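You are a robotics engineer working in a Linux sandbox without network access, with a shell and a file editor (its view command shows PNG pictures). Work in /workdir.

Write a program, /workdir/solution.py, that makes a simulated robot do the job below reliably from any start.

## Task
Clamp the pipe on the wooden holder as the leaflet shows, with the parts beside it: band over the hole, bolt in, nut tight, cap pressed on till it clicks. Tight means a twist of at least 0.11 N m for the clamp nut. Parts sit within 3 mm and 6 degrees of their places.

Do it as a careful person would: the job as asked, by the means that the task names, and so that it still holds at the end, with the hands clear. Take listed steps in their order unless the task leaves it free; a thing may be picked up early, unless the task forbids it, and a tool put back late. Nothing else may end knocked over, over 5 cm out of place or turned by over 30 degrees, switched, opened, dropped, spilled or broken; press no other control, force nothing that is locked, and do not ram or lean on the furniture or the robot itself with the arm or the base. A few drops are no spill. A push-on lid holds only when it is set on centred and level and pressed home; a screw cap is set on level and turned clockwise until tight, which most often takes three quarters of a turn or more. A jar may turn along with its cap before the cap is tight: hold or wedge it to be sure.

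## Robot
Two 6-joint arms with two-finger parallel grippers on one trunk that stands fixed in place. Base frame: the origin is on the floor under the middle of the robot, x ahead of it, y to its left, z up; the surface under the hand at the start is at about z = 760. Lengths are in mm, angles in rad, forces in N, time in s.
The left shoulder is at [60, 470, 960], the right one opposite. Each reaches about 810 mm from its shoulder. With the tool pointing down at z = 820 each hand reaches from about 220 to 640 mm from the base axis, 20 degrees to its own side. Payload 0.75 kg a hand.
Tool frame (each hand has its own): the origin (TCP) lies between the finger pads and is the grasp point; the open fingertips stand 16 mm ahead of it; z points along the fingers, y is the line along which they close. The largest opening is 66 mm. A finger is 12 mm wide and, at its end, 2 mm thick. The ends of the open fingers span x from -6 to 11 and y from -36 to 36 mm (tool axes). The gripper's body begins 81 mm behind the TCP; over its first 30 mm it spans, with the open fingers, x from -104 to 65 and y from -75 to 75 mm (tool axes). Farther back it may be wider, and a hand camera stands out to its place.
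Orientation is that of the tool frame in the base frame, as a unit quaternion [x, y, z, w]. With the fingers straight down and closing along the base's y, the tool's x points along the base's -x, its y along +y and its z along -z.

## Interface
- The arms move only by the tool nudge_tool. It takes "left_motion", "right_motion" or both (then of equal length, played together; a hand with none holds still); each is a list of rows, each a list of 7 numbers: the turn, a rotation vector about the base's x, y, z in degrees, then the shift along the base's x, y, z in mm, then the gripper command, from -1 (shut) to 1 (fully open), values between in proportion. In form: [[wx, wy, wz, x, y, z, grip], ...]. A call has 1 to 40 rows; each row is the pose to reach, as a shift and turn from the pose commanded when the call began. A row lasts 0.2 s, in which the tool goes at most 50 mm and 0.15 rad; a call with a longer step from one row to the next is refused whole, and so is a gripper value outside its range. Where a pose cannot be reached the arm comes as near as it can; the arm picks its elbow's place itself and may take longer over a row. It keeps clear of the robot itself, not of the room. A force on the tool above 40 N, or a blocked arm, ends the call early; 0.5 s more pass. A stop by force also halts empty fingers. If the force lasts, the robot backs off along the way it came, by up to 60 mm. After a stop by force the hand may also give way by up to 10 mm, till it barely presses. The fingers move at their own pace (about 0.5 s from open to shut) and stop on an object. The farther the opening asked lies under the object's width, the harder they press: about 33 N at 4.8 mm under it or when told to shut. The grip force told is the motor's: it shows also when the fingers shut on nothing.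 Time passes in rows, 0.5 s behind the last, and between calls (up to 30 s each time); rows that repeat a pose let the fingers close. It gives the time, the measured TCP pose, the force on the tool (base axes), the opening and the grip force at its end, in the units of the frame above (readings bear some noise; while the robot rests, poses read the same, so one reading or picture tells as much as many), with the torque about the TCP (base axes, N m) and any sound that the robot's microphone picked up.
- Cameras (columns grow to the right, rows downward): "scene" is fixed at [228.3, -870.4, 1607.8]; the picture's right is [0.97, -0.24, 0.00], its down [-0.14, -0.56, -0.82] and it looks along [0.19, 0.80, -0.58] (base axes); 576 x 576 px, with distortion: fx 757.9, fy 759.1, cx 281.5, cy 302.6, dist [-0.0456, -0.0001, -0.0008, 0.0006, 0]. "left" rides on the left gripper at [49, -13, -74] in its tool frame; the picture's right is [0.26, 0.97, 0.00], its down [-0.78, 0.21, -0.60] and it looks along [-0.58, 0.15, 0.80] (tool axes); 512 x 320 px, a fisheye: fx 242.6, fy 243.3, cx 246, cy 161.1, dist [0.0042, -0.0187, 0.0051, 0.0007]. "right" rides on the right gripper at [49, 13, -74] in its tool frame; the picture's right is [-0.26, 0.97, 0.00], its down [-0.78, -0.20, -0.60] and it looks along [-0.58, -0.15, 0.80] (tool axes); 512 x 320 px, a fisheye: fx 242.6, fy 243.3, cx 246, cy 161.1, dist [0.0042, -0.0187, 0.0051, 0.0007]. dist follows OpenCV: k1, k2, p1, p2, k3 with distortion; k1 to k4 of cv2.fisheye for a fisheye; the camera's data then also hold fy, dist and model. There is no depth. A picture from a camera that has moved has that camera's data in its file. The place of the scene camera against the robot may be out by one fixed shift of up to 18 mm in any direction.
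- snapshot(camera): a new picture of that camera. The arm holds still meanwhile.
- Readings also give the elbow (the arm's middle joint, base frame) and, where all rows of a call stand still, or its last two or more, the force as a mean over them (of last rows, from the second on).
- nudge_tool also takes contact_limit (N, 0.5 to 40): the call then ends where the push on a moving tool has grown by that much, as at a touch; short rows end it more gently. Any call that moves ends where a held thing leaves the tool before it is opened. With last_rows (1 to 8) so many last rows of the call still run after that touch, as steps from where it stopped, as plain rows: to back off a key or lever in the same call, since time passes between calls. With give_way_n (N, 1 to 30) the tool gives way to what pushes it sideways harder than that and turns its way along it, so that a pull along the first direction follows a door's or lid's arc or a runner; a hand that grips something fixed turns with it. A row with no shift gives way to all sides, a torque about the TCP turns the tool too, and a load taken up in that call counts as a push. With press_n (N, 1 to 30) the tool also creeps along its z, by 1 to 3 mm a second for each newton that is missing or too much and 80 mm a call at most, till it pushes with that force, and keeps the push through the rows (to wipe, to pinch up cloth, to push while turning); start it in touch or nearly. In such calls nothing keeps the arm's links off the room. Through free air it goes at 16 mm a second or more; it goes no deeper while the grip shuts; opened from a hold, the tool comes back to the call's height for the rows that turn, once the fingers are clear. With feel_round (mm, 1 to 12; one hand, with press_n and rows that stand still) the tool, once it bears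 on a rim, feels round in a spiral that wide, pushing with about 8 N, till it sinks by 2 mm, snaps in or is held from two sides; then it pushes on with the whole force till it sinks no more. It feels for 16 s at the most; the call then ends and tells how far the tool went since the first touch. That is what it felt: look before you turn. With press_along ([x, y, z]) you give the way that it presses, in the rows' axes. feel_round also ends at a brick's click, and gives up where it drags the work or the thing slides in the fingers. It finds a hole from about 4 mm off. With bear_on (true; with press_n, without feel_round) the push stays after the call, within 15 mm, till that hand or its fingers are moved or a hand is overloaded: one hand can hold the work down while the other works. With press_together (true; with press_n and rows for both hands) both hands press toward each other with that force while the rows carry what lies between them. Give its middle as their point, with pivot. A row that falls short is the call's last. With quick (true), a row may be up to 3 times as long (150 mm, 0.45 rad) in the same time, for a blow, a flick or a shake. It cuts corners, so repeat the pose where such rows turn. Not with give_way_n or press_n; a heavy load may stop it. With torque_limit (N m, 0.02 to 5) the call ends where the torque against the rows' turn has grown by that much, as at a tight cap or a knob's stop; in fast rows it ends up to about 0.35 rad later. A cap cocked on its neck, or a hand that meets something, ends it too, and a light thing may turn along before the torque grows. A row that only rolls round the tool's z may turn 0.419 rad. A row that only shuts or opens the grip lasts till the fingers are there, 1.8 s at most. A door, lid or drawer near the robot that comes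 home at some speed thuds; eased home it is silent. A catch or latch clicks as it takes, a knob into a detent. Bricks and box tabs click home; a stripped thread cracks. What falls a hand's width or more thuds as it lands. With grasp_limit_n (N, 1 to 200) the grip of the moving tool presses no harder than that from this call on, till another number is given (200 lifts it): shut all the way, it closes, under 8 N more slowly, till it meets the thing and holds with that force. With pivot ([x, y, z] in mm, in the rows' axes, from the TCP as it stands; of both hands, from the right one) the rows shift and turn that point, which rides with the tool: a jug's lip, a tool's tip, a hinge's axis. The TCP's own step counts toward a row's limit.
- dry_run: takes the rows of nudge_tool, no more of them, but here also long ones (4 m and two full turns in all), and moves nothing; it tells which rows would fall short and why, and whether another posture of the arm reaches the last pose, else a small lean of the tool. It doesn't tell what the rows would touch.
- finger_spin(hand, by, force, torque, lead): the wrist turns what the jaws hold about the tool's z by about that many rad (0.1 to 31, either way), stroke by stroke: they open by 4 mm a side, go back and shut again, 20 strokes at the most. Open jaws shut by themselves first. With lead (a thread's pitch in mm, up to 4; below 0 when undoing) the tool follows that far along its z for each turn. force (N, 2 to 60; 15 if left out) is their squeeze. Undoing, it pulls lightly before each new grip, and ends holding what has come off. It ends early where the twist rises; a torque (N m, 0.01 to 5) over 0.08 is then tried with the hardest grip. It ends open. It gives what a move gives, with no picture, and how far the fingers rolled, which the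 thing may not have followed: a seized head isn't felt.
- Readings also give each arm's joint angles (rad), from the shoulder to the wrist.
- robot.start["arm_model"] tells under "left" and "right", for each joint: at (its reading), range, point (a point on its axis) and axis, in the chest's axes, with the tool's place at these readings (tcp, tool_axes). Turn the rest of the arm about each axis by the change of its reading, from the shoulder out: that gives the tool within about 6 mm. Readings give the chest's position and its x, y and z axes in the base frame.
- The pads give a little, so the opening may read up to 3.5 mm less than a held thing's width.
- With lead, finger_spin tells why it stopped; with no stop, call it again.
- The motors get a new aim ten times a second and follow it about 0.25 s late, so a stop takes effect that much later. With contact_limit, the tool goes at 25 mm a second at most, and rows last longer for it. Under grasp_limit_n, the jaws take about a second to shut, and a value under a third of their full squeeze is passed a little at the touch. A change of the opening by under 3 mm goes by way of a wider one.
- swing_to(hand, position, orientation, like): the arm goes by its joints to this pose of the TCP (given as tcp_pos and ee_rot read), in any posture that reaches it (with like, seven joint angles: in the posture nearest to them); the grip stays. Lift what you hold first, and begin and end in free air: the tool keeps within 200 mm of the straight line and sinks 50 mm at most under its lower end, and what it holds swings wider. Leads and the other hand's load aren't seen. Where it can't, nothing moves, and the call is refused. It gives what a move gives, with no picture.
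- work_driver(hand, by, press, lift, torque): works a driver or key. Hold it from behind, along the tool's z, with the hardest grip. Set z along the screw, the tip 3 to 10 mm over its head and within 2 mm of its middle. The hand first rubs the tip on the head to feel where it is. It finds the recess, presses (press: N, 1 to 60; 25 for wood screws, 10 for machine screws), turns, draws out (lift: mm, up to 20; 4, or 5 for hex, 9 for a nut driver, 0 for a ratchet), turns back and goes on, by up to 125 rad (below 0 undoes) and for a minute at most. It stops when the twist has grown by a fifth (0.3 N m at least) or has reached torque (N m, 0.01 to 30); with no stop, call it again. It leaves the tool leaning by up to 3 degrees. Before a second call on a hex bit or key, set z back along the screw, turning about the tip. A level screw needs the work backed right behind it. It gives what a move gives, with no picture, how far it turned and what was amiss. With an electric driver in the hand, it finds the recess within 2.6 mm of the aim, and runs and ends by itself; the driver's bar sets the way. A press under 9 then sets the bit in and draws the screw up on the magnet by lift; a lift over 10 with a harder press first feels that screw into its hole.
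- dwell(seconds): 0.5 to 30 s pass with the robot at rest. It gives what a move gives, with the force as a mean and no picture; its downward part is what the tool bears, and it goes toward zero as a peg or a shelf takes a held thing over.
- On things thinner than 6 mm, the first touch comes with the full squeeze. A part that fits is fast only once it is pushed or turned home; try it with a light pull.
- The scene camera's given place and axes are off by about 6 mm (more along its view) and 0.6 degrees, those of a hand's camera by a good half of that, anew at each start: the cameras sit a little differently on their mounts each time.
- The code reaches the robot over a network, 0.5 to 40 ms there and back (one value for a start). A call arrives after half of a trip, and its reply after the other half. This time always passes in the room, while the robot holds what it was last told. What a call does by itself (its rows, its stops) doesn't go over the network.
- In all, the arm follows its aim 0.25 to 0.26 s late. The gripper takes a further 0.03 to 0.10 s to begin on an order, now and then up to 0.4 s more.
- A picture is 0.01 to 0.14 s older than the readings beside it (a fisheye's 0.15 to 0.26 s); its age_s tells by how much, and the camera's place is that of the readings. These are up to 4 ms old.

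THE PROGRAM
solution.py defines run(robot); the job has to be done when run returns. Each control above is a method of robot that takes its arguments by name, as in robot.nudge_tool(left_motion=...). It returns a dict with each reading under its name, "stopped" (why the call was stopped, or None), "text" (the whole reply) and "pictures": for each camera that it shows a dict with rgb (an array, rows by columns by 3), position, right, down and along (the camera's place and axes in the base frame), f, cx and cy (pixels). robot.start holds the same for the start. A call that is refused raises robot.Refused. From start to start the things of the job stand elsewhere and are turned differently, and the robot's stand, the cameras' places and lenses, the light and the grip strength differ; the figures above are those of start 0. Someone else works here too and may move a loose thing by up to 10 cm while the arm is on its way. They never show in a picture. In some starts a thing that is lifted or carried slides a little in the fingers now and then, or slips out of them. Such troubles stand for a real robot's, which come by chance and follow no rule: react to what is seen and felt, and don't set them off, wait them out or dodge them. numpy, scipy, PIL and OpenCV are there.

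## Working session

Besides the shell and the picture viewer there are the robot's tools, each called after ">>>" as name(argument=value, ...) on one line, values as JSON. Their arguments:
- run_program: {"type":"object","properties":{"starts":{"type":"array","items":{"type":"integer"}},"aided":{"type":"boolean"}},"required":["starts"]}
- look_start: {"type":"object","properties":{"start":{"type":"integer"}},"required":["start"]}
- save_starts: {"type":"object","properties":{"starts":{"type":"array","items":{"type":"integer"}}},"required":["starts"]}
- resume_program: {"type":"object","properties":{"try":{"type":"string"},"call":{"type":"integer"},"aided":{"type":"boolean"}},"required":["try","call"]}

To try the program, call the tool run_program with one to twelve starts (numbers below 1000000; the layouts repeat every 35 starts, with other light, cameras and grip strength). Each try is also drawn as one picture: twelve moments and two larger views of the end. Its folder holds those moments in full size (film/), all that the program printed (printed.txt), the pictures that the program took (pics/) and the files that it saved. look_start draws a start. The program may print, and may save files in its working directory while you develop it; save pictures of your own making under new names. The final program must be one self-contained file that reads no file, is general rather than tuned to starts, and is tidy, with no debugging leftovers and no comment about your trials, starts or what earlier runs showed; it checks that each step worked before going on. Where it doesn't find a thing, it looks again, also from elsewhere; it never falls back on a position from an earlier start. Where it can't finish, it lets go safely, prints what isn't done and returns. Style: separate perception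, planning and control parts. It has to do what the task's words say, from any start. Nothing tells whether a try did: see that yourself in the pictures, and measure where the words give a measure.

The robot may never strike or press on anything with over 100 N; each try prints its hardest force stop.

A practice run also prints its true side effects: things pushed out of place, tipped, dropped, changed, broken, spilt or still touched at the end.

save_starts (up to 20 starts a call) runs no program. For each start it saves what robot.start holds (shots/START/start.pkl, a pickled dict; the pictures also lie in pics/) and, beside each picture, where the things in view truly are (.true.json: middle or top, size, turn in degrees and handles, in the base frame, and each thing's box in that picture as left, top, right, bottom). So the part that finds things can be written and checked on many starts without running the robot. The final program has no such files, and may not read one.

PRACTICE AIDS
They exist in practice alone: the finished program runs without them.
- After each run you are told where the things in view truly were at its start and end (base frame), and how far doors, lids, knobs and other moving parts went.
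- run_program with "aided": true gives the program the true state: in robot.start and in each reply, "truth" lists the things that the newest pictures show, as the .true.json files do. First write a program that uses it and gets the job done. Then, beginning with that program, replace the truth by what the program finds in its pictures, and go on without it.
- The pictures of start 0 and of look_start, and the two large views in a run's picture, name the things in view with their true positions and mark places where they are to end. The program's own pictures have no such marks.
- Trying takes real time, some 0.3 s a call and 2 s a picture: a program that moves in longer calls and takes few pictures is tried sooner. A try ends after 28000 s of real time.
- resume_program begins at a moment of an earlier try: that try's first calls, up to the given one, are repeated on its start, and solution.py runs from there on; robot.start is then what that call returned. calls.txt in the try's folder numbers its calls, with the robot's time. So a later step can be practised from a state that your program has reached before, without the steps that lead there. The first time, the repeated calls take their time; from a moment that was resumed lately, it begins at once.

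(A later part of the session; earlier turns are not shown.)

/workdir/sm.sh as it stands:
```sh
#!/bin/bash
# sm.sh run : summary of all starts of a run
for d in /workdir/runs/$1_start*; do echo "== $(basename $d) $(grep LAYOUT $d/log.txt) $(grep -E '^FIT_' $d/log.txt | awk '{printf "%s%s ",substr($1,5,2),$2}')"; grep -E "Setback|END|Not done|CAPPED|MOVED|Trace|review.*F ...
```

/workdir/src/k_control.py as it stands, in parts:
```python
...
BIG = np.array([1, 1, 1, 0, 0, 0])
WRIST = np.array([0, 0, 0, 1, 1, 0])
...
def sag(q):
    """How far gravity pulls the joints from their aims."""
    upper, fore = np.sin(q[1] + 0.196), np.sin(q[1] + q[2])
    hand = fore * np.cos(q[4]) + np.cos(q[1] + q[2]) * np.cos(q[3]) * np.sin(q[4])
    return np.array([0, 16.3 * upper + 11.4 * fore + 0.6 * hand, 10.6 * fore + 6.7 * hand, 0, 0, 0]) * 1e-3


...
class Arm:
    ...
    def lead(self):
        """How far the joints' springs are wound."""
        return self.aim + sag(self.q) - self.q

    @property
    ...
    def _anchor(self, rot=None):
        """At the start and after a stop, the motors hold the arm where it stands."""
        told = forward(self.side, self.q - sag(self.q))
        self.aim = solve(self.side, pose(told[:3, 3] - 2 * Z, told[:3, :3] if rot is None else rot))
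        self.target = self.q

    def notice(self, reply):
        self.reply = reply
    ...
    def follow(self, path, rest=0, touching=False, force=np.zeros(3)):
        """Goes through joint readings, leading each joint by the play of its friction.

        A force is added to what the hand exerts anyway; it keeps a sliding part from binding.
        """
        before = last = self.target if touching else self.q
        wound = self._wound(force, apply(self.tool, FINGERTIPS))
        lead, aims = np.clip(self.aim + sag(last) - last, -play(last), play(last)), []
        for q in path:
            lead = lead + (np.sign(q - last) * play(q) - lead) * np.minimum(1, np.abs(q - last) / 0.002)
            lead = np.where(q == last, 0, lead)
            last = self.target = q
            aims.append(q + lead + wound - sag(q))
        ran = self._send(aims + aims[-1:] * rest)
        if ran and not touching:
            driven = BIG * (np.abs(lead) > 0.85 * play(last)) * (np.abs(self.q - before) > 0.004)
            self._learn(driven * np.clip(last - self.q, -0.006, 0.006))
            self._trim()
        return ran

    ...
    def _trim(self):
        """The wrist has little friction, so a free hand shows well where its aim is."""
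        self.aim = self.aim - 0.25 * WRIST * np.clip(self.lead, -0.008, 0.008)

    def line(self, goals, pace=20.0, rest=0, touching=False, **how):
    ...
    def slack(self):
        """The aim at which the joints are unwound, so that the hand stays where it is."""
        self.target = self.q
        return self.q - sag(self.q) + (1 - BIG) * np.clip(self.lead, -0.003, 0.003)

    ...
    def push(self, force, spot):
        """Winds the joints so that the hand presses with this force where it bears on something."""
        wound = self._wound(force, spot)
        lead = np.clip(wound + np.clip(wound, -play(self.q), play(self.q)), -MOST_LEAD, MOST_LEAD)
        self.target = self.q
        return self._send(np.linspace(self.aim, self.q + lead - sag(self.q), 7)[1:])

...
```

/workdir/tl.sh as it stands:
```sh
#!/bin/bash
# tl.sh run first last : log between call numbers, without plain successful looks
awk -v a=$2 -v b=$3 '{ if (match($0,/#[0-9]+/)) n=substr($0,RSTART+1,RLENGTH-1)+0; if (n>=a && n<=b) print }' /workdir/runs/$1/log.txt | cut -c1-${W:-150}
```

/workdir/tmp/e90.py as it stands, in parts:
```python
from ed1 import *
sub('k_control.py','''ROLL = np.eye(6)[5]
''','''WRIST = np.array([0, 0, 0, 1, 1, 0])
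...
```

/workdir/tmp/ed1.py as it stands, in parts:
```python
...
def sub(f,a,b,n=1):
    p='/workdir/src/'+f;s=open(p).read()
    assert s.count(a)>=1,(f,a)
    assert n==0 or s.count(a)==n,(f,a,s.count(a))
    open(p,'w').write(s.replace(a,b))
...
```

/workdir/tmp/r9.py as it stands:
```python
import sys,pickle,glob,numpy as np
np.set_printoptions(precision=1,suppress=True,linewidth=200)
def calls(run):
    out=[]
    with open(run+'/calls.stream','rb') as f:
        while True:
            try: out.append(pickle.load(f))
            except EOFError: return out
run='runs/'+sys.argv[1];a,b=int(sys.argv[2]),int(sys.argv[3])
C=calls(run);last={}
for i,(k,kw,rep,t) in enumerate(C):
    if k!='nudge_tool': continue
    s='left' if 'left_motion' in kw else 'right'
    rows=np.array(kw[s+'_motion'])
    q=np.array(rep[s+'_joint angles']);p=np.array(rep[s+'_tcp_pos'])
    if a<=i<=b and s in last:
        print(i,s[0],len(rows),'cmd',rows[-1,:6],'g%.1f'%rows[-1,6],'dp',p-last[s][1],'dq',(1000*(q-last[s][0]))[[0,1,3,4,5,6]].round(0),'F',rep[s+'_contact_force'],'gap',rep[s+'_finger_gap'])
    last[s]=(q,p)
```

>>> run_program(starts=[40,75,58,128,50,54,59,37,41,67], aided=true)

```text
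start 40: the program ran to its end; ended at 1778 s after 960 calls; force stops 1, the hardest at 40 N; side effects: none; picture: runs/033_start40/film.png
truly, at the start (base frame, mm): steel band clamp middle [486.0, -145.0, 773.0], turned -110.0 degrees; short carriage bolt middle [389.0, -84.0, 775.0], turned 154.0 degrees; clamp nut middle [299.0, -135.0, 764.0], turned -53.0 degrees; white end cap middle [417.0, -271.0, 773.0], turned 161.0 degrees; tall socket middle [385.0, -18.0, 792.0], turned -80.0 degrees; spare repair clamp sprung half middle [376.0, -681.0, 990.0], turned to 16.4 degrees (shut 0.0, open 60.0); spare repair clamp middle [370.0, -682.0, 965.0], turned -80.0 degrees; clamp leaflet middle [633.0, -19.0, 854.0], turned -91.0 degrees
truly, at the end (base frame, mm): steel band clamp middle [450.0, 7.0, 808.0], turned -90.0 degrees; short carriage bolt middle [371.0, 58.0, 769.0], turned 176.0 degrees; clamp nut middle [372.0, 75.0, 767.0], turned -5.0 degrees; white end cap middle [417.0, -271.0, 773.0], turned 161.0 degrees; spare repair clamp sprung half middle [376.0, -681.0, 990.0], turned to 16.4 degrees (shut 0.0, open 60.0); spare repair clamp middle [370.0, -682.0, 965.0], turned -80.0 degrees; tall socket middle [385.0, -18.0, 792.0], turned -80.0 degrees
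truly, parts that move: spare repair clamp sprung half turns from 0 (shut) to 60 (open) degrees: 16.4 at the start, 16.4 to 16.4 on the way, 16.4 at the end

start 75: the program ran to its end; ended at 1412 s after 801 calls; force stops 0; side effects: none; picture: runs/033_start75/film.png
truly, at the start (base frame, mm): steel band clamp middle [486.0, -145.0, 773.0], turned -110.0 degrees; short carriage bolt middle [389.0, -83.0, 775.0], turned 154.0 degrees; clamp nut middle [299.0, -135.0, 764.0], turned -53.0 degrees; white end cap middle [417.0, -271.0, 773.0], turned 161.0 degrees; tall socket middle [385.0, -18.0, 792.0], turned -80.0 degrees; clamp leaflet middle [633.0, -19.0, 854.0], turned -91.0 degrees; steel parts dish middle [570.0, -690.0, 981.0], turned -90.0 degrees
truly, at the end (base frame, mm): steel band clamp middle [450.0, 10.0, 810.0], turned -90.0 degrees; short carriage bolt middle [432.0, 10.0, 813.0], turned 173.0 degrees; clamp nut middle [432.0, 10.0, 821.0], turned -66.0 degrees; white end cap middle [466.0, -64.0, 810.0], turned 180.0 degrees; spare repair clamp sprung half middle [376.0, -681.0, 990.0], turned to 16.4 degrees (shut 0.0, open 60.0); spare repair clamp middle [370.0, -682.0, 965.0], turned -80.0 degrees; tall socket middle [385.0, -18.0, 792.0], turned -80.0 degrees
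truly, parts that move: spare repair clamp sprung half turns from 0 (shut) to 60 (open) degrees: 16.4 at the start, 16.4 to 16.4 on the way, 16.4 at the end

start 58: the program ran to its end; ended at 1770 s after 827 calls; force stops 0; side effects: none; picture: runs/033_start58/film.png
truly, at the start (base frame, mm): steel band clamp middle [456.0, -101.0, 773.0], turned -87.0 degrees; short carriage bolt middle [367.0, -28.0, 775.0], turned -142.0 degrees; clamp nut middle [352.0, 138.0, 764.0], turned 145.0 degrees; white end cap middle [573.0, -155.0, 773.0], turned -39.0 degrees; tall socket middle [436.0, 15.0, 792.0], turned -61.0 degrees
truly, at the end (base frame, mm): steel band clamp middle [500.0, 50.0, 812.0], turned -90.0 degrees; short carriage bolt middle [482.0, 51.0, 813.0], turned -90.0 degrees; clamp nut middle [482.0, 51.0, 830.0], turned -157.0 degrees; white end cap middle [573.0, -155.0, 773.0], turned -39.0 degrees; spare repair clamp sprung half middle [426.0, -631.0, 990.0], turned to 16.4 degrees (shut 0.0, open 60.0); spare repair clamp middle [420.0, -632.0, 965.0], turned -80.0 degrees; tall socket middle [436.0, 15.0, 792.0], turned -60.0 degrees
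truly, parts that move: spare repair clamp sprung half turns from 0 (shut) to 60 (open) degrees: 16.4 at the start, 16.4 to 16.4 on the way, 16.4 at the end; blue bleed cock turns from 0 (shut) to 90 (open) degrees: 0 at the start, 0 to 0 on the way, 0 at the end

start 128: the program ran to its end; ended at 1954 s after 822 calls; force stops 0; side effects: none; picture: runs/033_start128/film.png
truly, at the start (base frame, mm): steel band clamp middle [456.0, -101.0, 773.0], turned -87.0 degrees; short carriage bolt middle [367.0, -28.0, 775.0], turned -142.0 degrees; clamp nut middle [352.0, 138.0, 764.0], turned 145.0 degrees; white end cap middle [573.0, -155.0, 773.0], turned -39.0 degrees; tall socket middle [436.0, 15.0, 792.0], turned -61.0 degrees; spare repair clamp sprung half middle [426.0, -631.0, 990.0], turned to 16.4 degrees (shut 0.0, open 60.0); spare repair clamp middle [420.0, -632.0, 965.0], turned -80.0 degrees
truly, at the end (base frame, mm): steel band clamp middle [500.0, 64.0, 808.0], turned -90.0 degrees; short carriage bolt middle [392.0, 52.0, 769.0], turned 30.0 degrees; clamp nut middle [384.0, 65.0, 768.0], turned 30.0 degrees; white end cap middle [573.0, -155.0, 773.0], turned -39.0 degrees; spare repair clamp sprung half middle [426.0, -631.0, 990.0], turned to 16.4 degrees (shut 0.0, open 60.0); spare repair clamp middle [420.0, -632.0, 965.0], turned -80.0 degrees; carriage bolt middle [389.0, -747.0, 968.0], turned 120.0 degrees; tall socket middle [436.0, 15.0, 792.0], turned -61.0 degrees
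truly, parts that move: spare repair clamp sprung half turns from 0 (shut) to 60 (open) degrees: 16.4 at the start, 16.4 to 16.4 on the way, 16.4 at the end

start 50: the program ran to its end; ended at 1522 s after 801 calls; force stops 0; side effects: none; picture: runs/033_start50/film.png
truly, at the start (base frame, mm): steel band clamp middle [426.0, -184.0, 773.0], turned -113.0 degrees; short carriage bolt middle [309.0, -36.0, 775.0], turned -171.0 degrees; clamp nut middle [358.0, 18.0, 764.0], turned 138.0 degrees; white end cap middle [337.0, -321.0, 773.0], turned -52.0 degrees; tall socket middle [349.0, -86.0, 792.0], turned -87.0 degrees; spare repair clamp sprung half middle [376.0, -681.0, 990.0], turned to 16.4 degrees (shut 0.0, open 60.0); spare repair clamp middle [370.0, -682.0, 965.0], turned -80.0 degrees; clamp leaflet middle [651.0, 39.0, 854.0], turned -90.0 degrees; steel parts dish middle [570.0, -690.0, 981.0], turned -90.0 degrees
truly, at the end (base frame, mm): steel band clamp middle [450.0, 18.0, 811.0], turned -90.0 degrees; short carriage bolt middle [420.0, 18.0, 813.0], turned 150.0 degrees; clamp nut middle [420.0, 18.0, 829.0], turned 64.0 degrees; white end cap middle [337.0, -321.0, 773.0], turned -52.0 degrees; tall socket middle [349.0, -86.0, 792.0], turned -87.0 degrees
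truly, parts that move: spare repair clamp sprung half turns from 0 (shut) to 60 (open) degrees: 16.4 at the start, 16.4 to 16.4 on the way, 16.4 at the end

start 54: the program ran to its end; ended at 1908 s after 1070 calls; force stops 0; side effects: none; picture: runs/033_start54/film.png
truly, at the start (base frame, mm): steel band clamp middle [521.0, -134.0, 773.0], turned -117.0 degrees; short carriage bolt middle [325.0, -129.0, 775.0], turned -105.0 degrees; clamp nut middle [416.0, -112.0, 764.0], turned -139.0 degrees; white end cap middle [316.0, -70.0, 773.0], turned -15.0 degrees; tall socket middle [331.0, 5.0, 792.0], turned -80.0 degrees; clamp leaflet middle [636.0, 113.0, 854.0], turned -78.0 degrees; spare repair clamp sprung half middle [376.0, -681.0, 990.0], turned to 16.4 degrees (shut 0.0, open 60.0); spare repair clamp middle [370.0, -682.0, 965.0], turned -80.0 degrees
truly, at the end (base frame, mm): steel band clamp middle [450.0, 18.0, 810.0], turned -90.0 degrees; short carriage bolt middle [428.0, 18.0, 813.0], turned -90.0 degrees; clamp nut middle [428.0, 18.0, 823.0], turned -87.0 degrees; white end cap middle [374.0, -86.0, 773.0], turned -12.0 degrees; spare repair clamp sprung half middle [376.0, -681.0, 990.0], turned to 16.4 degrees (shut 0.0, open 60.0); spare repair clamp middle [370.0, -682.0, 965.0], turned -80.0 degrees; tall socket middle [331.0, 5.0, 792.0], turned -80.0 degrees
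truly, parts that move: spare repair clamp sprung half turns from 0 (shut) to 60 (open) degrees: 16.4 at the start, 16.4 to 16.4 on the way, 16.4 at the end; blue bleed cock turns from 0 (shut) to 90 (open) degrees: 0 at the start, 0 to 0 on the way, 0 at the end; red supply valve lever turns from 0 (shut) to 90 (open) degrees: 0 at the start, 0 to 0 on the way, 0 at the end

start 59: the program ran to its end; ended at 881 s after 497 calls; force stops 0; side effects: none; picture: runs/033_start59/film.png
truly, at the start (base frame, mm): steel band clamp middle [585.0, -77.0, 773.0], turned -67.0 degrees; short carriage bolt middle [417.0, -63.0, 775.0], turned -40.0 degrees; clamp nut middle [400.0, 32.0, 764.0], turned 145.0 degrees; white end cap middle [399.0, -121.0, 773.0], turned -81.0 degrees; tall socket middle [404.0, 246.0, 792.0], turned -105.0 degrees; clamp leaflet middle [683.0, 159.0, 854.0], turned -68.0 degrees
truly, at the end (base frame, mm): steel band clamp middle [500.0, 109.0, 810.0], turned -90.0 degrees; short carriage bolt middle [482.0, 110.0, 813.0], turned -96.0 degrees; clamp nut middle [482.0, 110.0, 821.0], turned 113.0 degrees; white end cap middle [516.0, 36.0, 810.0], turned 180.0 degrees; tall socket middle [404.0, 246.0, 792.0], turned -105.0 degrees; spare repair clamp sprung half middle [426.0, -581.0, 990.0], turned to 16.4 degrees (shut 0.0, open 60.0); spare repair clamp middle [420.0, -582.0, 965.0], turned -80.0 degrees; steel parts dish middle [620.0, -590.0, 981.0], turned -90.0 degrees
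truly, parts that move: spare repair clamp sprung half turns from 0 (shut) to 60 (open) degrees: 16.4 at the start, 16.4 to 16.4 on the way, 16.4 at the end; blue bleed cock turns from 0 (shut) to 90 (open) degrees: 0 at the start, 0 to 0 on the way, 0 at the end; red supply valve lever turns from 0 (shut) to 90 (open) degrees: 0 at the start, 0 to 0 on the way, 0 at the end

start 37: the program ran to its end; ended at 1642 s after 880 calls; force stops 0; side effects: none; picture: runs/033_start37/film.png
truly, at the start (base frame, mm): steel band clamp middle [517.0, -202.0, 773.0], turned -128.0 degrees; short carriage bolt middle [435.0, -69.0, 775.0], turned 64.0 degrees; clamp nut middle [357.0, -28.0, 764.0], turned -120.0 degrees; white end cap middle [369.0, -178.0, 773.0], turned -124.0 degrees; tall socket middle [382.0, 36.0, 792.0], turned -97.0 degrees; spare repair clamp sprung half middle [426.0, -681.0, 990.0], turned to 16.4 degrees (shut 0.0, open 60.0); spare repair clamp middle [420.0, -682.0, 965.0], turned -80.0 degrees; steel parts dish middle [620.0, -690.0, 981.0], turned -90.0 degrees
truly, at the end (base frame, mm): steel band clamp middle [500.0, 19.0, 810.0], turned -90.0 degrees; short carriage bolt middle [476.0, 19.0, 813.0], turned 91.0 degrees; clamp nut middle [476.0, 19.0, 830.0], turned -157.0 degrees; white end cap middle [369.0, -178.0, 773.0], turned -124.0 degrees; spare repair clamp sprung half middle [426.0, -681.0, 990.0], turned to 16.4 degrees (shut 0.0, open 60.0); spare repair clamp middle [420.0, -682.0, 965.0], turned -80.0 degrees; tall socket middle [382.0, 36.0, 792.0], turned -97.0 degrees
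truly, parts that move: spare repair clamp sprung half turns from 0 (shut) to 60 (open) degrees: 16.4 at the start, 16.4 to 16.4 on the way, 16.4 at the end; blue bleed cock turns from 0 (shut) to 90 (open) degrees: 0 at the start, 0 to 0 on the way, 0 at the end

start 41: the program ran to its end; ended at 2630 s after 1200 calls; force stops 0; side effects: none; picture: runs/033_start41/film.png
truly, at the start (base frame, mm): steel band clamp middle [569.0, -204.0, 773.0], turned -89.0 degrees; short carriage bolt middle [396.0, -206.0, 775.0], turned 85.0 degrees; clamp nut middle [393.0, 32.0, 764.0], turned -132.0 degrees; white end cap middle [474.0, -239.0, 773.0], turned 20.0 degrees; tall socket middle [356.0, -14.0, 792.0], turned -106.0 degrees; clamp leaflet middle [614.0, 88.0, 854.0], turned -81.0 degrees
truly, at the end (base frame, mm): steel band clamp middle [450.0, -50.0, 808.0], turned -90.0 degrees; short carriage bolt middle [431.0, -109.0, 787.0], turned -1.0 degrees; clamp nut middle [431.0, -98.0, 786.0], turned -3.0 degrees; white end cap middle [474.0, -239.0, 773.0], turned 20.0 degrees; green water hose middle [840.0, -319.0, 785.0]; blue bleed cock middle [949.0, -230.0, 885.0], turned to 0.0 degrees (shut 0.0, open 90.0); red supply valve lever middle [934.0, -60.0, 891.0], turned to 0.0 degrees (shut 0.0, open 90.0); clamp leaflet middle [614.0, 88.0, 854.0], turned -81.0 degrees; tall socket middle [356.0, -14.0, 792.0], turned -106.0 degrees; steel parts dish middle [570.0, -740.0, 981.0], turned -90.0 degrees; hose quick connector middle [908.0, 27.0, 777.0], turned -10.0 degrees
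truly, parts that move: spare repair clamp sprung half turns from 0 (shut) to 60 (open) degrees: 16.4 at the start, 16.4 to 16.4 on the way, 16.4 at the end; blue bleed cock turns from 0 (shut) to 90 (open) degrees: 0 at the start, 0 to 0 on the way, 0 at the end; red supply valve lever turns from 0 (shut) to 90 (open) degrees: 0 at the start, 0 to 0 on the way, 0 at the end; hose connector release collar slides from 0 (shut) to 4 (open) mm: -0 at the start, -0 to -0 on the way, -0 at the end; gauge needle turns from 0 (shut) to 270 (open) degrees: -0 at the start, -0 to -0 on the way, -0 at the end

start 67: the program ran to its end; ended at 861 s after 439 calls; force stops 0; side effects: none; picture: runs/033_start67/film.png
truly, at the start (base frame, mm): steel band clamp middle [532.0, -90.0, 773.0], turned -105.0 degrees; short carriage bolt middle [365.0, 85.0, 775.0], turned -89.0 degrees; clamp nut middle [384.0, 37.0, 764.0], turned -72.0 degrees; white end cap middle [420.0, -80.0, 773.0], turned -73.0 degrees; tall socket middle [388.0, 141.0, 792.0], turned -72.0 degrees; clamp leaflet middle [632.0, 165.0, 854.0], turned -113.0 degrees
truly, at the end (base frame, mm): steel band clamp middle [450.0, 110.0, 810.0], turned -90.0 degrees; short carriage bolt middle [432.0, 110.0, 813.0], turned -96.0 degrees; clamp nut middle [432.0, 110.0, 821.0], turned -141.0 degrees; white end cap middle [466.0, 36.0, 810.0], turned 0.0 degrees; spare repair clamp middle [370.0, -582.0, 965.0], turned -80.0 degrees; tall socket middle [388.0, 141.0, 792.0], turned -71.0 degrees; carriage bolt middle [339.0, -697.0, 968.0], turned 120.0 degrees; 3/8 inch hex nut middle [338.0, -694.0, 968.0], turned 120.0 degrees; steel parts dish middle [570.0, -590.0, 981.0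], turned -90.0 degrees; clamp leaflet middle [632.0, 165.0, 854.0], turned -113.0 degrees
truly, parts that move: spare repair clamp sprung half turns from 0 (shut) to 60 (open) degrees: 16.4 at the start, 16.4 to 16.4 on the way, 16.4 at the end; blue bleed cock turns from 0 (shut) to 90 (open) degrees: 0 at the start, 0 to 0 on the way, 0 at the end; hose connector release collar slides from 0 (shut) to 4 (open) mm: -0 at the start, -0 to -0 on the way, -0 at the end
```

```bash
cd /workdir && cp tmp/solution_028_good.py solution.py; cp -r src tmp/src_033; ./sm.sh 033 | grep -v review | uniq -c | cut -c1-170
```

```text
      1 == 033_start128 LAYOUT 23 [517.3, 59.7] BA#30 BO#70 NU#155 NU#249 NU#288 NU#327 NU#366 NU#405 NU#444 NU#482 NU#520 NU#559 NU#598 NU#637 NU#675 NU#714 NU#752 NU#79
     16 Setback: the fingers did not get to the nut.
      1 Not done: nut, cap.
      1 END calls 822 wall 1858 cpu 60 mem 193 {'nudge_tool': (661, 1605), 'snapshot': (161, 191)}
      1 == 033_start37 LAYOUT 2 [517.3, 9.700000000000003] BA#30 BA#60 BO#144 NU#247 NU#311 NU#351 NU#391 NU#431 NU#506 NU#547 NU#588 NU#626 NU#663 NU#700 NU#737 NU#774 N
      1 Setback: the band slipped out of the fingers.
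     15 Setback: the fingers did not get to the nut.
      1 Not done: nut, cap.
      1 END calls 880 wall 1632 cpu 64 mem 193 {'nudge_tool': (700, 1358), 'snapshot': (180, 207)}
      1 == 033_start40 LAYOUT 5 [467.29999999999995, 9.700000000000003] BA#56 BO#96 NU#192 NU#267 NU#330 BA#388 BA#456 NU#488 NU#528 NU#568 NU#652 NU#692 NU#731 NU#771 NU
      3 Setback: the fingers did not get to the nut.
      1   #444 nudge_tool: stopped in row 7 (right hand): the force on the tool passed its limit at 40 N (the readings
      1 Setback: the band is not over the hole.
      2 Setback: the fingers did not get to the nut.
      1 Setback: the left arm was stopped on its way.
      9 Setback: the fingers did not get to the nut.
      1 Not done: nut, cap.
      1 END calls 960 wall 1802 cpu 62 mem 211 {'nudge_tool': (758, 1514), 'snapshot': (202, 225)}
      1 == 033_start41 LAYOUT 6 [467.29999999999995, -40.3] BA#31 BO#75 NU#246 NU#406 BO#590 BO#964 
      1   MOVED bolt [396.0, -206.0, 775.0] -> [363.0, -117.0, 768.0] -2.0 103 at #78
      1 Setback: the fingers did not find the nut.
      1 Setback: no arm can bring the nut to its place.
      1 Setback: no arm can bring the bolt to its place.
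      1 CAPPED
      1 END calls 1200 wall 2486 cpu 121 mem 199 {'nudge_tool': (747, 1972), 'snapshot': (453, 392)}
      1 == 033_start50 LAYOUT 15 [467.29999999999995, 9.700000000000003] BA#31 BO#77 BO#165 NU#213 NU#278 NU#342 NU#379 NU#416 NU#453 NU#490 NU#527 NU#583 NU#619 NU#659 N
      1 Setback: the bolt is not home.
     10 Setback: the fingers did not get to the nut.
      1 Setback: the left arm was stopped on its way.
      4 Setback: the fingers did not get to the nut.
      1 Not done: nut, cap.
      1 END calls 801 wall 1571 cpu 59 mem 193 {'nudge_tool': (629, 1293), 'snapshot': (172, 218)}
      1 == 033_start54 LAYOUT 19 [467.29999999999995, 9.700000000000003] BA#30 BO#69 NU#158 NU#447 NU#514 NU#553 NU#592 NU#631 NU#670 NU#706 NU#741 NU#776 NU#825 NU#881 N
      1   MOVED cap [316.0, -70.0, 773.0] -> [374.0, -86.0, 773.0] -12.0 0 at #72
     16 Setback: the fingers did not get to the nut.
      1 Not done: nut, cap.
      1 END calls 1070 wall 1889 cpu 74 mem 195 {'nudge_tool': (855, 1577), 'snapshot': (215, 237)}
      1 == 033_start58 LAYOUT 23 [517.3, 59.7] BA#31 BO#78 NU#163 NU#245 NU#284 NU#323 NU#362 NU#401 NU#441 NU#481 NU#520 NU#559 NU#598 NU#638 NU#678 NU#717 NU#756 NU#795
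     16 Setback: the fingers did not get to the nut.
      1 Not done: nut, cap.
      1 END calls 827 wall 1737 cpu 61 mem 194 {'nudge_tool': (668, 1492), 'snapshot': (159, 183)}
      1 == 033_start59 LAYOUT 24 [517.3, 109.7] BA#48 BO#118 NU#235 NU#408 CA#455 
      1 Setback: the tight nut is not in its place.
      1 END calls 497 wall 1197 cpu 37 mem 204 {'nudge_tool': (337, 986), 'snapshot': (160, 175)}
      1 == 033_start67 LAYOUT 32 [467.29999999999995, 109.7] BA#88 BO#161 NU#240 CA#393 
      1 END calls 439 wall 1188 cpu 34 mem 263 {'nudge_tool': (290, 984), 'snapshot': (149, 170)}
      1 == 033_start75 LAYOUT 5 [467.29999999999995, 9.700000000000003] BA#54 BO#101 NU#190 NU#279 NU#429 NU#470 NU#510 NU#550 NU#589 CA#745 
      6 Setback: the fingers did not get to the nut.
      1   MOVED cap [417.0, -271.0, 773.0] -> [432.0, -213.0, 773.0] 147.0 0 at #746
      1 END calls 801 wall 1746 cpu 53 mem 213 {'nudge_tool': (612, 1478), 'snapshot': (189, 214)}
```

```bash
cd /workdir && W=120 ./tl.sh 033_start128 195 290 | grep -v " holder \| band \| nut [oN]\| bolt [oN]" | head -60; ./py tmp/r9.py 033_start128 222 242 | cut -c1-170; ./py tmp/r9.py 033_start128 252 282 | cut -c1-170
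```

```text
  #195 settle l True n1 q2 0.78 (-0.5 -0.1 -0.6)(1.1 -1.3 0.1) F(-1 2 -1)
  #196 set_gap l 13.5 f 32.7
CENTRE  #196 t559
  #197 roll 162 True q5 1.567 lag 7 M 0.11 gap 13.4 tip(-38.5 -4.8 67.8) F(-10 7 -1)
  #202 settle l True n2 q2 0.78 (0.2 0.3 -1.6)(0.4 -0.7 0.1) F(7 -7 0)
  #203 roll -180 True q5 -1.571 lag -5 M -0.07 gap 24.4 tip(-33.0 0.7 67.1) F(-6 5 0)
  #210 settle l True n7 q2 0.78 (0.2 -0.5 0.9)(-0.1 0.1 -0.1) F(5 -4 1)
  #211 set_gap l 13.4 f 33.0
CENTRE  #211 t588
  #212 roll 179 True q5 1.573 lag -1 M 0.12 gap 13.3 tip(-37.1 -6.7 72.2) F(-14 12 -0)
  #218 settle l False n3 q2 0.75 (1.0 -1.4 3.1)(-0.5 -0.0 -0.3) F(3 -4 2)
  #219 roll -180 True q5 -1.578 lag -16 M -0.09 gap 24.6 tip(-30.1 -7.4 73.5) F(-6 7 0)
  #222 settle l True n3 q2 0.71 (0.6 -0.4 1.0)(1.5 -0.3 -0.2) F(-10 10 1)
  #223 set_gap l 13.5 f 32.8
CENTRE  #223 t618
  #224 step l (-0.7 -6.6 3.5)(1.3 -0.1 -0.4) F(-7 6 -1) tip(-32.9 -4.4 71.5)
  #225 step l (-1.3 -4.8 1.3)(3.4 -0.3 -0.5) F(4 -6 2) tip(-33.0 0.5 69.4)
  #226 roll 180 True q5 1.564 lag -4 M 0.11 gap 13.4 tip(-38.9 -9.4 69.6) F(-11 9 -2)
  #232 settle l False n3 q2 0.62 (2.8 -4.8 9.0)(1.1 0.3 -0.2) F(11 -12 2)
  #233 roll -180 True q5 -1.559 lag -13 M -0.05 gap 24.6 tip(-28.5 -13.9 75.5) F(-4 3 -1)
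  #238 nudge_tool: left hand out of reach, approached as far as the arm can: row 1 (row 1: joint 2 at its end (1 is at t
  #238 settle l False n5 q2 0.28 (-5.5 4.5 -2.1)(7.3 4.1 -0.3) F(-2 1 16)
Setback: the fingers did not get to the nut.
FREE_HANDS  #238 t660
TAKE_STOCK nut #242 t677
  #249 review {'band': np.True_, 'bolt': np.False_, 'nut': np.False_}
FIT_NUT  #249 t696
REACH_FOR_NUT  #249 t696
  #263 settle l False n7 q2 1.06 (-11.7 13.6 -32.1)(1.1 -4.1 0.4) F(-10 9 2)
  #267 settle l False n3 q2 1.06 (-9.6 15.4 -27.5)(1.4 -3.9 0.6) F(-10 11 6)
  #277 settle l False n10 q2 1.06 (-16.9 13.4 -27.1)(1.0 -2.4 0.8) F(-7 9 6)
Setback: the fingers did not get to the nut.
FREE_HANDS  #277 t747
TAKE_STOCK nut #281 t761
  #288 review {'band': np.True_, 'bolt': np.False_, 'nut': np.False_}
FIT_NUT  #288 t778
REACH_FOR_NUT  #288 t778
222 l 1 cmd [ 0.1 -0.2  0.5  0.8  0.3  0.1] g-0.3 dp [-0.1  2.  -3.5] dq [ 0.  5.  0. -7.  5.  0.] F [-10.1, 9.9, 0.6] gap 24.6
223 l 3 cmd [-0.6 -0.7 -0.4  3.2 -3.3  5.2] g-1.0 dp [ 1.5 -1.1  2.1] dq [  0.  11. -27.   0.  14.   0.] F [-10.2, 10.4, -0.4] gap 13.5
224 l 5 cmd [ 2.1 -0.   0.3  1.2  6.6  2.5] g-1.0 dp [-0.7  0.4  3.6] dq [  5.  14. -36. -18.  40.   0.] F [-6.9, 6.5, -1.0] gap 13.5
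225 l 7 cmd [ 2.3  0.   0.1 -1.7  4.5 -3.6] g-1.0 dp [-0.1  4.3 -2.1] dq [  5.  10. -16. -29.  26.   3.] F [4.0, -5.7, 2.2] gap 13.5
226 l 25 cmd [-17.5  -4.9 178.7  -2.7 -11.    4.7] g-1.0 dp [-5.6 -9.4  0. ] dq [    7.    21.   -44.    33.    21. -3140.] F [-10.7, 8.8, -1.6] gap 13.4
227 l 2 cmd [-0.2  0.1 -0.3 -1.6 -5.3  0.7] g-0.3 dp [ 5.6 -1.2  6.1] dq [ -5.  30. -75.  -2.  38.  -7.] F [-12.0, 13.2, -1.0] gap 24.4
230 l 3 cmd [-1.2  0.4  0.1 -2.2 -0.3  4.5] g-0.3 dp [-2.2 -1.2 -2.2] dq [ -2. -16.  39.  16. -26.   0.] F [12.2, -12.9, 2.2] gap 24.4
231 l 3 cmd [-0.6 -0.2 -0.1  0.2 -0.2 -0.1] g-0.3 dp [-0.1 -0.9  0. ] dq [  0. -16.  28.   3. -24.   2.] F [13.5, -13.1, 2.6] gap 24.6
232 l 3 cmd [-0.3 -0.3 -0.4  0.  -0.3 -0. ] g-0.3 dp [-1.2 -0.7  0.1] dq [  0. -19.  38.   7. -30.  -7.] F [11.4, -12.1, 2.4] gap 24.6
233 l 25 cmd [  18.    -4.3 -179.     7.9   -1.7    0.7] g-0.3 dp [ 7.8 -0.2  1.9] dq [   0.   47.  -98.  -28.   49. 3135.] F [-3.7, 3.2, -1.0] gap 24.6
234 l 2 cmd [  2.9   2.4  -0.2  -4.8   6.4 -13.1] g-0.3 dp [-4.3  4.2 -2.3] dq [  0.  40. -71.   2.  80.   0.] F [-10.0, 10.8, 3.7] gap 24.6
235 l 3 cmd [-0.8 -0.9 -0.2  1.7 -1.3 12.9] g-0.3 dp [ 1.7 -0.4  0.4] dq [  0.   9. -19.  -5.   7.  -4.] F [10.9, -10.7, 1.2] gap 24.7
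236 l 1 cmd [  1.4   1.6   0.3  -0.8   0.  -12.9] g-0.3 dp [ 0.   0.  -0.3] dq [   0.   68. -135.    0.   82.   -2.] F [-6.2, 5.7, 5.1] gap 24.7
237 l 1 cmd [  4.6   4.5   0.1 -11.9  12.2 -27.5] g-0.3 dp [ -8.2   7.2 -10.8] dq [ 0. 19. -2.  5. 44.  0.] F [3.1, -4.1, 12.7] gap 24.6
238 l 1 cmd [  1.7   1.5  -0.6  -4.1   5.3 -10.6] g-0.3 dp [-0.3  0.5  0.1] dq [ 2.  4. -7. -2.  7. -8.] F [-2.0, 0.8, 15.5] gap 25.0
239 l 7 cmd [-0.3 -0.2 -0.1 -7.9  4.6 51.3] g-0.3 dp [-14.   16.1  11.1] dq [  -2. -101.  170.   -2.   12.    0.] F [13.3, -13.8, -1.8] gap 24.7
240 l 37 cmd [  -1.6    1.8  -45.3 -176.5  283.   140.7] g-0.3 dp [-176.5  277.   160.2] dq [ -237. -1404.  1609.   -27.  -312. -1009.] F [4.9, -3.3, 1.5] gap 24.5
241 r 40 cmd [ -23.    42.5  -66.6 -124.9 -229.7  182.5] g1.0 dp [-124.1 -222.6  187. ] dq [ -131.  -723.    56. -1229.  1065.  2255.] F [4.8, 3.6, 1.5] gap 65.8
242 r 4 cmd [ -3.6  -0.5  -6.4  -5.  -19.4   8.1] g1.0 dp [ -4.8 -18.6   7. ] dq [ -3. -33.   5. -61.  51. 108.] F [4.3, 2.5, 2.7] gap 65.8
252 r 40 cmd [  26.6  -40.3   72.3  123.5  249.1 -175.1] g1.0 dp [ 121.2  240.4 -177.3] dq [  129.   712.   -53.  1223. -1067. -2246.] F [-3.9, -4.2, 3.7] gap 65.8
253 r 4 cmd [ -1.7  -3.1   0.4   6.7  -0.5 -15.2] g1.0 dp [  5.6   0.4 -16.6] dq [   9.   39.    0.   72.  -57. -117.] F [-4.8, -4.2, 3.2] gap 65.8
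256 l 9 cmd [  0.5  -0.8 -15.8   3.   -0.6 -10.3] g-0.3 dp [ -1.3   2.  -20. ] dq [   1.    0.   67.   -8.  -80. -258.] F [-8.3, 7.0, -0.7] gap 24.3
257 l 5 cmd [-1.5 -1.8  0.   2.2  1.6 11. ] g-0.3 dp [0.9 2.6 5. ] dq [ -3. -35.  52.  -7. -44.  -6.] F [-3.5, 2.9, -2.8] gap 24.3
258 l 6 cmd [  0.2   0.5  -0.2  -2.3   1.3 -12.3] g-0.3 dp [-1.2 -0.7 -1.9] dq [  0.  -9.  24.   5. -28.   7.] F [-8.7, 7.8, 0.1] gap 24.3
259 l 6 cmd [-0.2  0.   0.  -0.9  0.2 -0. ] g-0.3 dp [-0.6  1.  -0.2] dq [ -2.  -6.  14.   3. -12.  -7.] F [-8.4, 8.2, 0.8] gap 24.3
260 l 7 cmd [-0.1  0.1 -0.  -0.8  0.2 -0. ] g-0.3 dp [-1.  -0.5 -0.8] dq [ 2. -2.  7. -1. -5.  2.] F [-8.2, 7.5, 0.2] gap 24.3
261 l 7 cmd [-0.   0.1  0.  -0.6  0.1 -0. ] g-0.3 dp [-0.4 -1.1  2.4] dq [ 2. -2. -7.  3.  8.  4.] F [-8.5, 8.8, 0.9] gap 24.3
262 l 7 cmd [ 0.   0.2  0.1 -0.3 -0.1 -0.2] g-0.3 dp [-0.1  1.2 -2. ] dq [-2.  0.  7.  2. -7. -4.] F [-7.7, 7.6, 1.2] gap 24.3
263 l 7 cmd [-0.   0.2 -0.  -0.7  0.1  0. ] g-0.3 dp [-1.5 -0.9  0.4] dq [ 2.  4. -8.  5. 13.  4.] F [-9.6, 9.1, 1.6] gap 24.3
264 l 9 cmd [  0.2   0.3   0.2   0.5  -0.6 -14.4] g-0.3 dp [  1.8   2.1 -10.4] dq [ -6.  19.   0.  -2. -13.   3.] F [-10.7, 10.8, 4.3] gap 24.3
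265 l 6 cmd [-0.   0.1  0.6 -0.6  0.3 -0.7] g-0.3 dp [ 0.2 -0.3 -0.1] dq [ 0. -2.  3. -1. -7. 12.] F [-7.8, 8.6, 7.2] gap 24.3
266 l 6 cmd [-0.   0.1  0.1 -0.6 -0.  -0. ] g-0.3 dp [ 0.  -0.1  0.1] dq [ 0.  2. -3.  0.  4.  2.] F [-9.2, 10.2, 5.4] gap 24.3
267 l 6 cmd [ 0.   0.2  0.  -0.5 -0.  -0.1] g-0.3 dp [0.1 0.  0. ] dq [ 0.  1. -2.  1.  3. -3.] F [-10.4, 10.8, 6.2] gap 24.3
268 l 6 cmd [-0.1  0.2  0.6 -0.3 -0.2  0. ] g-0.3 dp [0.  0.1 0.1] dq [-3.  0. -4. 11.  2.  1.] F [-8.4, 8.4, 3.8] gap 24.3
269 l 5 cmd [ 1.3 -1.  -0.2 -5.4 -4.8 -0.3] g-0.3 dp [-0.2 -0.7 -0.3] dq [ 14.   7.  -8. -39.  12.  32.] F [-6.5, 9.8, 3.0] gap 24.5
270 l 7 cmd [-1.2  1.2  0.3  4.6  4.5  0.6] g-0.3 dp [0.3 0.5 0.4] dq [-12.  -7.   8.  34. -12. -21.] F [-8.0, 8.9, 3.8] gap 24.2
271 l 6 cmd [-0.1  0.3  0.1 -0.8  0.4 -0.5] g-0.3 dp [0.1 0.  0. ] dq [-2.  4. -7.  5.  9. -7.] F [-7.8, 8.7, 3.3] gap 24.3
272 l 5 cmd [ 1.3 -1.  -0.3 -5.4 -4.9 -0.2] g-0.3 dp [-1.4 -1.  -0.4] dq [ 14.   3.  -3. -33.   5.  30.] F [-6.1, 8.6, 4.1] gap 24.5
273 l 6 cmd [-1.2  1.2  0.3  4.6  4.7  0.5] g-0.3 dp [0.3 0.5 0.5] dq [-14.  -5.   5.  38.  -5. -32.] F [-7.0, 9.0, 4.0] gap 24.3
274 l 6 cmd [-0.1  0.4  0.1 -0.7  0.4 -0.5] g-0.3 dp [0.  0.1 0. ] dq [-2.  0.  0.  5.  0. -3.] F [-6.7, 8.5, 4.1] gap 24.4
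275 l 5 cmd [ 1.2 -1.  -0.3 -5.4 -4.9 -0.2] g-0.3 dp [-0.9 -0.7 -0.5] dq [ 14.   9. -12. -33.  16.  29.] F [-6.0, 8.4, 2.3] gap 24.3
276 l 5 cmd [-2.7 -0.5  0.3  6.5  3.  13.1] g-0.3 dp [-5.1 -0.2  2. ] dq [ -5. -31.  54.  35. -44. -21.] F [-5.9, 5.4, -0.9] gap 24.0
277 l 6 cmd [  1.4   1.8   0.1  -3.    2.4 -13.1] g-0.3 dp [ 0.1 -0.4 -1.5] dq [ -2.  15. -28.   5.  30.  -1.] F [-7.1, 8.8, 5.6] gap 24.0
278 l 7 cmd [  1.1  -1.5   0.4 -20.7   5.1  35.1] g-0.3 dp [-20.7  10.5  16.6] dq [ 26. -85. 108. -33.   7.  47.] F [2.0, -1.7, -4.2] gap 24.0
279 l 25 cmd [  -2.3    5.6   58.7 -167.8  273.   159.4] g-0.3 dp [-162.5  264.2  179.3] dq [ -303. -1103.   925.    87.   244.   675.] F [4.4, -3.1, 1.9] gap 24.0
280 r 40 cmd [ -22.8   42.6  -66.5 -125.6 -229.6  182.5] g1.0 dp [-122.2 -222.4  185.5] dq [ -136.  -714.    49. -1230.  1073.  2250.] F [4.3, 3.1, 0.9] gap 65.8
281 r 4 cmd [ -3.7  -0.5  -6.4  -4.9 -19.5   8.1] g1.0 dp [ -5.5 -20.7   8.7] dq [ -7. -42.   7. -67.  54. 119.] F [2.4, 2.1, 1.4] gap 65.8
282 l 1 cmd [  1.4   2.5  -0.1 -18.5   8.7 -32.2] g1.0 dp [-20.8  11.5 -31.8] dq [  1. -23. 130.   0. -61.   4.] F [4.4, -1.2, 0.7] gap 65.9
```

```bash
cd /workdir/tmp && grep -n "sag(" ../src/*.py; cat > e91.py <<'E'
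from ed1 import *
sub('k_control.py','''        """The wrist has little friction, so a free hand shows well where its aim is."""
        self.aim = self.aim - 0.25 * WRIST * np.clip(self.lead, -0.008, 0.008)
''','''        """The wrist has little friction, so a free hand shows well how far from its aim it rests."""
        self.bias = self.bias - 0.2 * WRIST * np.clip(self.lead, -0.008, 0.008)
''')
sub('k_control.py','''        return self.aim + sag(self.q) - self.q
''','''        return self.aim - self._aim_for(self.q)
''')
sub('k_control.py','''        self.target = self.q

    def notice(''','''        self.target, self.bias = self.q, np.zeros(6)

    def _aim_for(self, q):
        """The aim at which joints without friction would come to rest at these readings."""
        return q - sag(q) - self.bias

    def notice(''')
sub('k_control.py','np.clip(self.aim + sag(last) - last, ','np.clip(self.aim - self._aim_for(last), ')
sub('k_control.py','aims.append(q + lead + wound - sag(q))','aims.append(self._aim_for(q) + lead + wound)')
sub('k_control.py','return self.q - sag(self.q) + (1 - BIG)','return self._aim_for(self.q) + (1 - BIG)')
sub('k_control.py','self.q + lead - sag(self.q), 7)','self._aim_for(self.q) + lead, 7)')
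E
python3 e91.py; grep -n "sag(" ../src/*.py; cd ..; ./py tmp/sh1.py | grep ^033; W=125 ./tl.sh 033_start128 92 150 | grep -v " holder \| l band \| l bolt" | head -60
```

```text
../src/k_control.py:25:def sag(q):
../src/k_control.py:34:    return np.array([4.7, 2.06 + 520 * abs(sag(q)[1]), 7.2, 1.5, 0.5, 5]) * 1e-3
../src/k_control.py:59:        return self.aim + sag(self.q) - self.q
../src/k_control.py:84:        told = forward(self.side, self.q - sag(self.q))
../src/k_control.py:134:        lead, aims = np.clip(self.aim + sag(last) - last, -play(last), play(last)), []
../src/k_control.py:139:            aims.append(q + lead + wound - sag(q))
../src/k_control.py:225:        return self.q - sag(self.q) + (1 - BIG) * np.clip(self.lead, -0.003, 0.003)
../src/k_control.py:251:        return self._send(np.linspace(self.aim, self.q + lead - sag(self.q), 7)[1:])
../src/k_control.py:25:def sag(q):
../src/k_control.py:34:    return np.array([4.7, 2.06 + 520 * abs(sag(q)[1]), 7.2, 1.5, 0.5, 5]) * 1e-3
../src/k_control.py:84:        told = forward(self.side, self.q - sag(self.q))
../src/k_control.py:90:        return q - sag(q) - self.bias
033_start128  bolt x-41.3 z42.0 yaw  -0 tilt 2 off 18.5 band -37.6 -> -37.7 n 3  
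033_start37   bolt x-44.0 z44.0 yaw   1 tilt 2 off 18.6 band -37.6 -> -37.7 n 3  
033_start40   bolt x-43.2 z44.0 yaw   1 tilt 2 off 18.7 band -36.7 -> -37.7 n 3  
033_start41   bolt x-43.2 z43.0 yaw  -0 tilt 2 off 18.6 band -37.6 -> -38.7 n 3  
033_start50   bolt x-44.3 z45.0 yaw -91 tilt 1 off 21.6 band -38.7 -> -38.7 n 3  
033_start54   bolt x-45.3 z43.0 yaw   0 tilt 2 off 19.6 band -38.7 -> -38.8 n 3  
033_start58   bolt x-43.3 z44.0 yaw  -1 tilt 1 off 17.5 band -36.7 -> -36.7 n 3  
033_start59   bolt x-43.5 z44.0 yaw  -0 tilt 2 off 18.6 band -38.7 -> -38.7 n 3  
033_start67   bolt x-43.5 z44.0 yaw   0 tilt 2 off 18.5 band -36.7 -> -37.7 n 3  
033_start75   bolt x-42.1 z45.0 yaw  -0 tilt 3 off 18.6 band -37.7 -> -38.7 n 3  
SHOVE_BAND  #96 t325
  #97 line l (0.4 0.4 0.2)(-0.1 0.0 0.2) F(1 -0 3) tip(-39.8 26.6 71.1)
  #99 r band ok 0.37 n243 d0.1/1 (-0.0 -1.4 49.3) r-4.7 y0 E(1.3 0.3 -0.0) T t5 y0
  #99 r bolt ok 0.32 n32 d0.4/0 (-42.4 27.0 46.2) t0 y0 E(1.0 -0.3 2.2) T t0 y-93 slip(1 -0 0 -0 -0 0)
  #101 settle l True n2 q2 1.20 (-0.7 1.2 0.1)(-0.1 0.2 0.1) F(5 -5 1)
  #102 line l (1.9 0.2 0.4)(0.0 -0.2 -0.3) F(-8 12 1) tip(-38.0 -12.8 69.5)
  #104 r band ok 0.37 n241 d0.2/1 (0.1 -31.8 49.4) r-5.0 y0 E(1.4 -0.2 0.0) T t5 y0
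  #104 r bolt ok 0.31 n47 d0.3/0 (-40.6 -13.0 43.3) t0 y-1 E(0.8 -0.4 1.3) T t0 y-93 slip(1 -0 0 0 0 0)
  #105 step l (1.8 1.0 -0.4)(-1.6 0.3 -0.5) F(3 -3 -1) tip(-38.5 -18.4 68.9)
  #107 r band ok 0.34 n237 d0.3/0 (0.0 -37.9 49.4) r-5.2 y0 E(1.4 -0.3 -0.0) T t5 y0
  #107 r bolt ok 0.31 n50 d0.3/0 (-40.5 -19.1 43.2) t2 y-0 E(0.8 -0.0 1.2) T t2 y-93 slip(1 -0 0 0 0 0)
  #108 line l (-0.7 -1.1 -0.2)(0.0 -0.1 -0.3) F(11 -12 -4) tip(-56.8 -13.0 69.9)
HOOK_BAND  #108 t357
  #109 line l (-0.3 -0.8 0.5)(-0.2 -0.2 -0.4) F(-10 12 0) tip(-56.3 -41.3 70.3)
  #111 r band ok 0.35 n227 d0.2/1 (-0.0 -37.9 49.3) r-3.2 y0 E(1.3 -0.2 0.4) T t5 y0
  #111 r bolt ok 0.26 n50 d0.3/0 (-58.3 -41.9 44.6) t0 y-0 E(1.1 -0.1 1.6) T t0 y-93 slip(1 -1 -0 -0 1 0)
  #112 line l (0.3 0.1 1.1)(0.1 0.0 -0.2) F(10 -11 -2) tip(-56.8 -39.4 56.8)
  #114 r band ok 0.37 n232 d0.1/0 (-0.0 -38.2 49.3) r-3.0 y0 E(1.3 -0.6 0.5) T t5 y0
  #114 r bolt ok 0.31 n50 d0.6/0 (-58.6 -39.6 30.3) t1 y-0 E(0.8 -0.8 0.3) T t0 y-93 slip(1 -1 -0 -0 1 0)
  #116 settle l True n2 q2 0.90 (0.3 0.5 -0.2)(0.3 0.5 0.1) F(-6 8 -2)
  #117 step l (-0.0 0.7 1.9)(-0.9 0.1 -0.6) F(-7 8 -0) tip(-48.5 -37.8 57.9)
  #119 r band ok 0.41 n204 d0.1/0 (-0.0 -38.1 49.3) r-4.9 y0 E(1.3 -0.4 -0.1) T t5 y0
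  #119 r bolt ok 0.32 n50 d0.4/0 (-50.1 -38.4 31.0) t1 y-1 E(1.3 -0.4 0.0) T t1 y-93 slip(1 -1 -1 -0 1 0)
  #120 step l (1.0 -1.8 0.0)(-1.3 -0.2 -0.6) F(7 -9 -4) tip(-46.6 -39.9 67.3)
  #122 r band ok 0.32 n201 d0.2/0 (-0.0 -39.7 49.3) r8.2 y0 E(1.4 -0.1 0.6) T t4 y0
  #122 r bolt ok 0.27 n51 d0.2/0 (-48.0 -40.4 40.7) t1 y-1 E(1.2 -0.4 0.7) T t2 y-93 slip(1 -0 -1 -0 1 0)
  #123 step l (-0.5 0.9 1.5)(-2.0 -0.7 -0.9) F(3 -4 -0) tip(-40.4 -38.8 68.6)
SQUARE_NECK  #123 t388
  #124 line l (0.5 -0.4 -1.0)(0.2 -0.1 -0.3) F(-9 12 0) tip(-39.4 -39.2 66.0)
  #126 r band ok 0.24 n212 d0.1/0 (-0.0 -39.3 49.3) r5.3 y-0 E(1.4 -0.6 0.8) T t3 y0
  #126 r bolt ok 0.26 n46 d0.5/1 (-40.5 -39.2 39.0) t1 y-0 E(1.7 -0.7 0.0) T t1 y-90 slip(2 -0 -1 1 1 0)
CARRY_BAND  #126 t397
  #127 line l (-0.3 -1.2 -1.2)(-0.1 -0.2 -0.3) F(10 -12 -3) tip(-39.4 -2.1 67.0)
  #129 r band ok 0.30 n225 d0.1/0 (0.0 -2.0 49.3) r7.0 y-0 E(1.4 0.7 0.2) T t4 y0
  #129 r bolt ok 0.30 n51 d0.2/0 (-40.9 -1.9 40.4) t0 y-0 E(1.4 -0.1 0.4) T t1 y-90 slip(2 -0 -1 -0 1 0)
  #132 settle l True n3 q2 1.06 (0.9 0.0 0.5)(0.4 -0.3 -0.3) F(4 -5 0)
  #134 r band ok 0.31 n224 d0.1/0 (0.0 -0.0 49.3) r6.2 y-0 E(1.4 0.7 0.0) T t3 y0
  #134 r bolt ok 0.28 n50 d0.2/0 (-40.1 0.1 39.7) t0 y-0 E(1.2 -0.2 0.7) T t1 y-90 slip(2 -0 -1 -0 1 0)
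SEAT_BOLT  #134 t413
  #135 step l (0.7 -0.2 1.6)(0.4 -0.1 -0.2) F(-7 8 -1) tip(-38.6 -0.0 67.6)
SQUARE_NECK  #135 t415
  #136 line l (0.3 -1.4 -0.3)(-0.0 -0.1 -0.4) F(-4 5 2) tip(-38.2 -1.4 67.3)
  #138 r band ok 0.31 n226 d0.1/0 (0.0 -0.5 49.4) r8.0 y-0 E(0.5 0.2 0.6) T t5 y0
  #138 r bolt ok 0.28 n50 d0.2/0 (-38.9 -1.2 40.7) t2 y-1 E(1.0 0.4 0.6) T t1 y-90 slip(2 -1 -1 -0 -0 0)
  #139 step l (0.4 -0.5 1.4)(-0.9 -0.9 -0.5) F(-2 1 -1) tip(-34.6 -0.3 67.4)
  #140 step l (-1.6 -0.2 -1.2)(-0.6 -1.2 -0.6) F(-8 9 2) tip(-33.0 -0.1 64.5)
  #141 step l (-0.5 0.2 0.8)(-0.5 -1.5 -0.3) F(-1 -0 0) tip(-32.4 0.3 64.9)
LEAVE  #141 t432
  #146 r band ok 0.28 n212 d0.1/1 (0.1 0.7 49.4) r0.8 y-0 E(1.4 0.4 -0.4) T t0 y0
```

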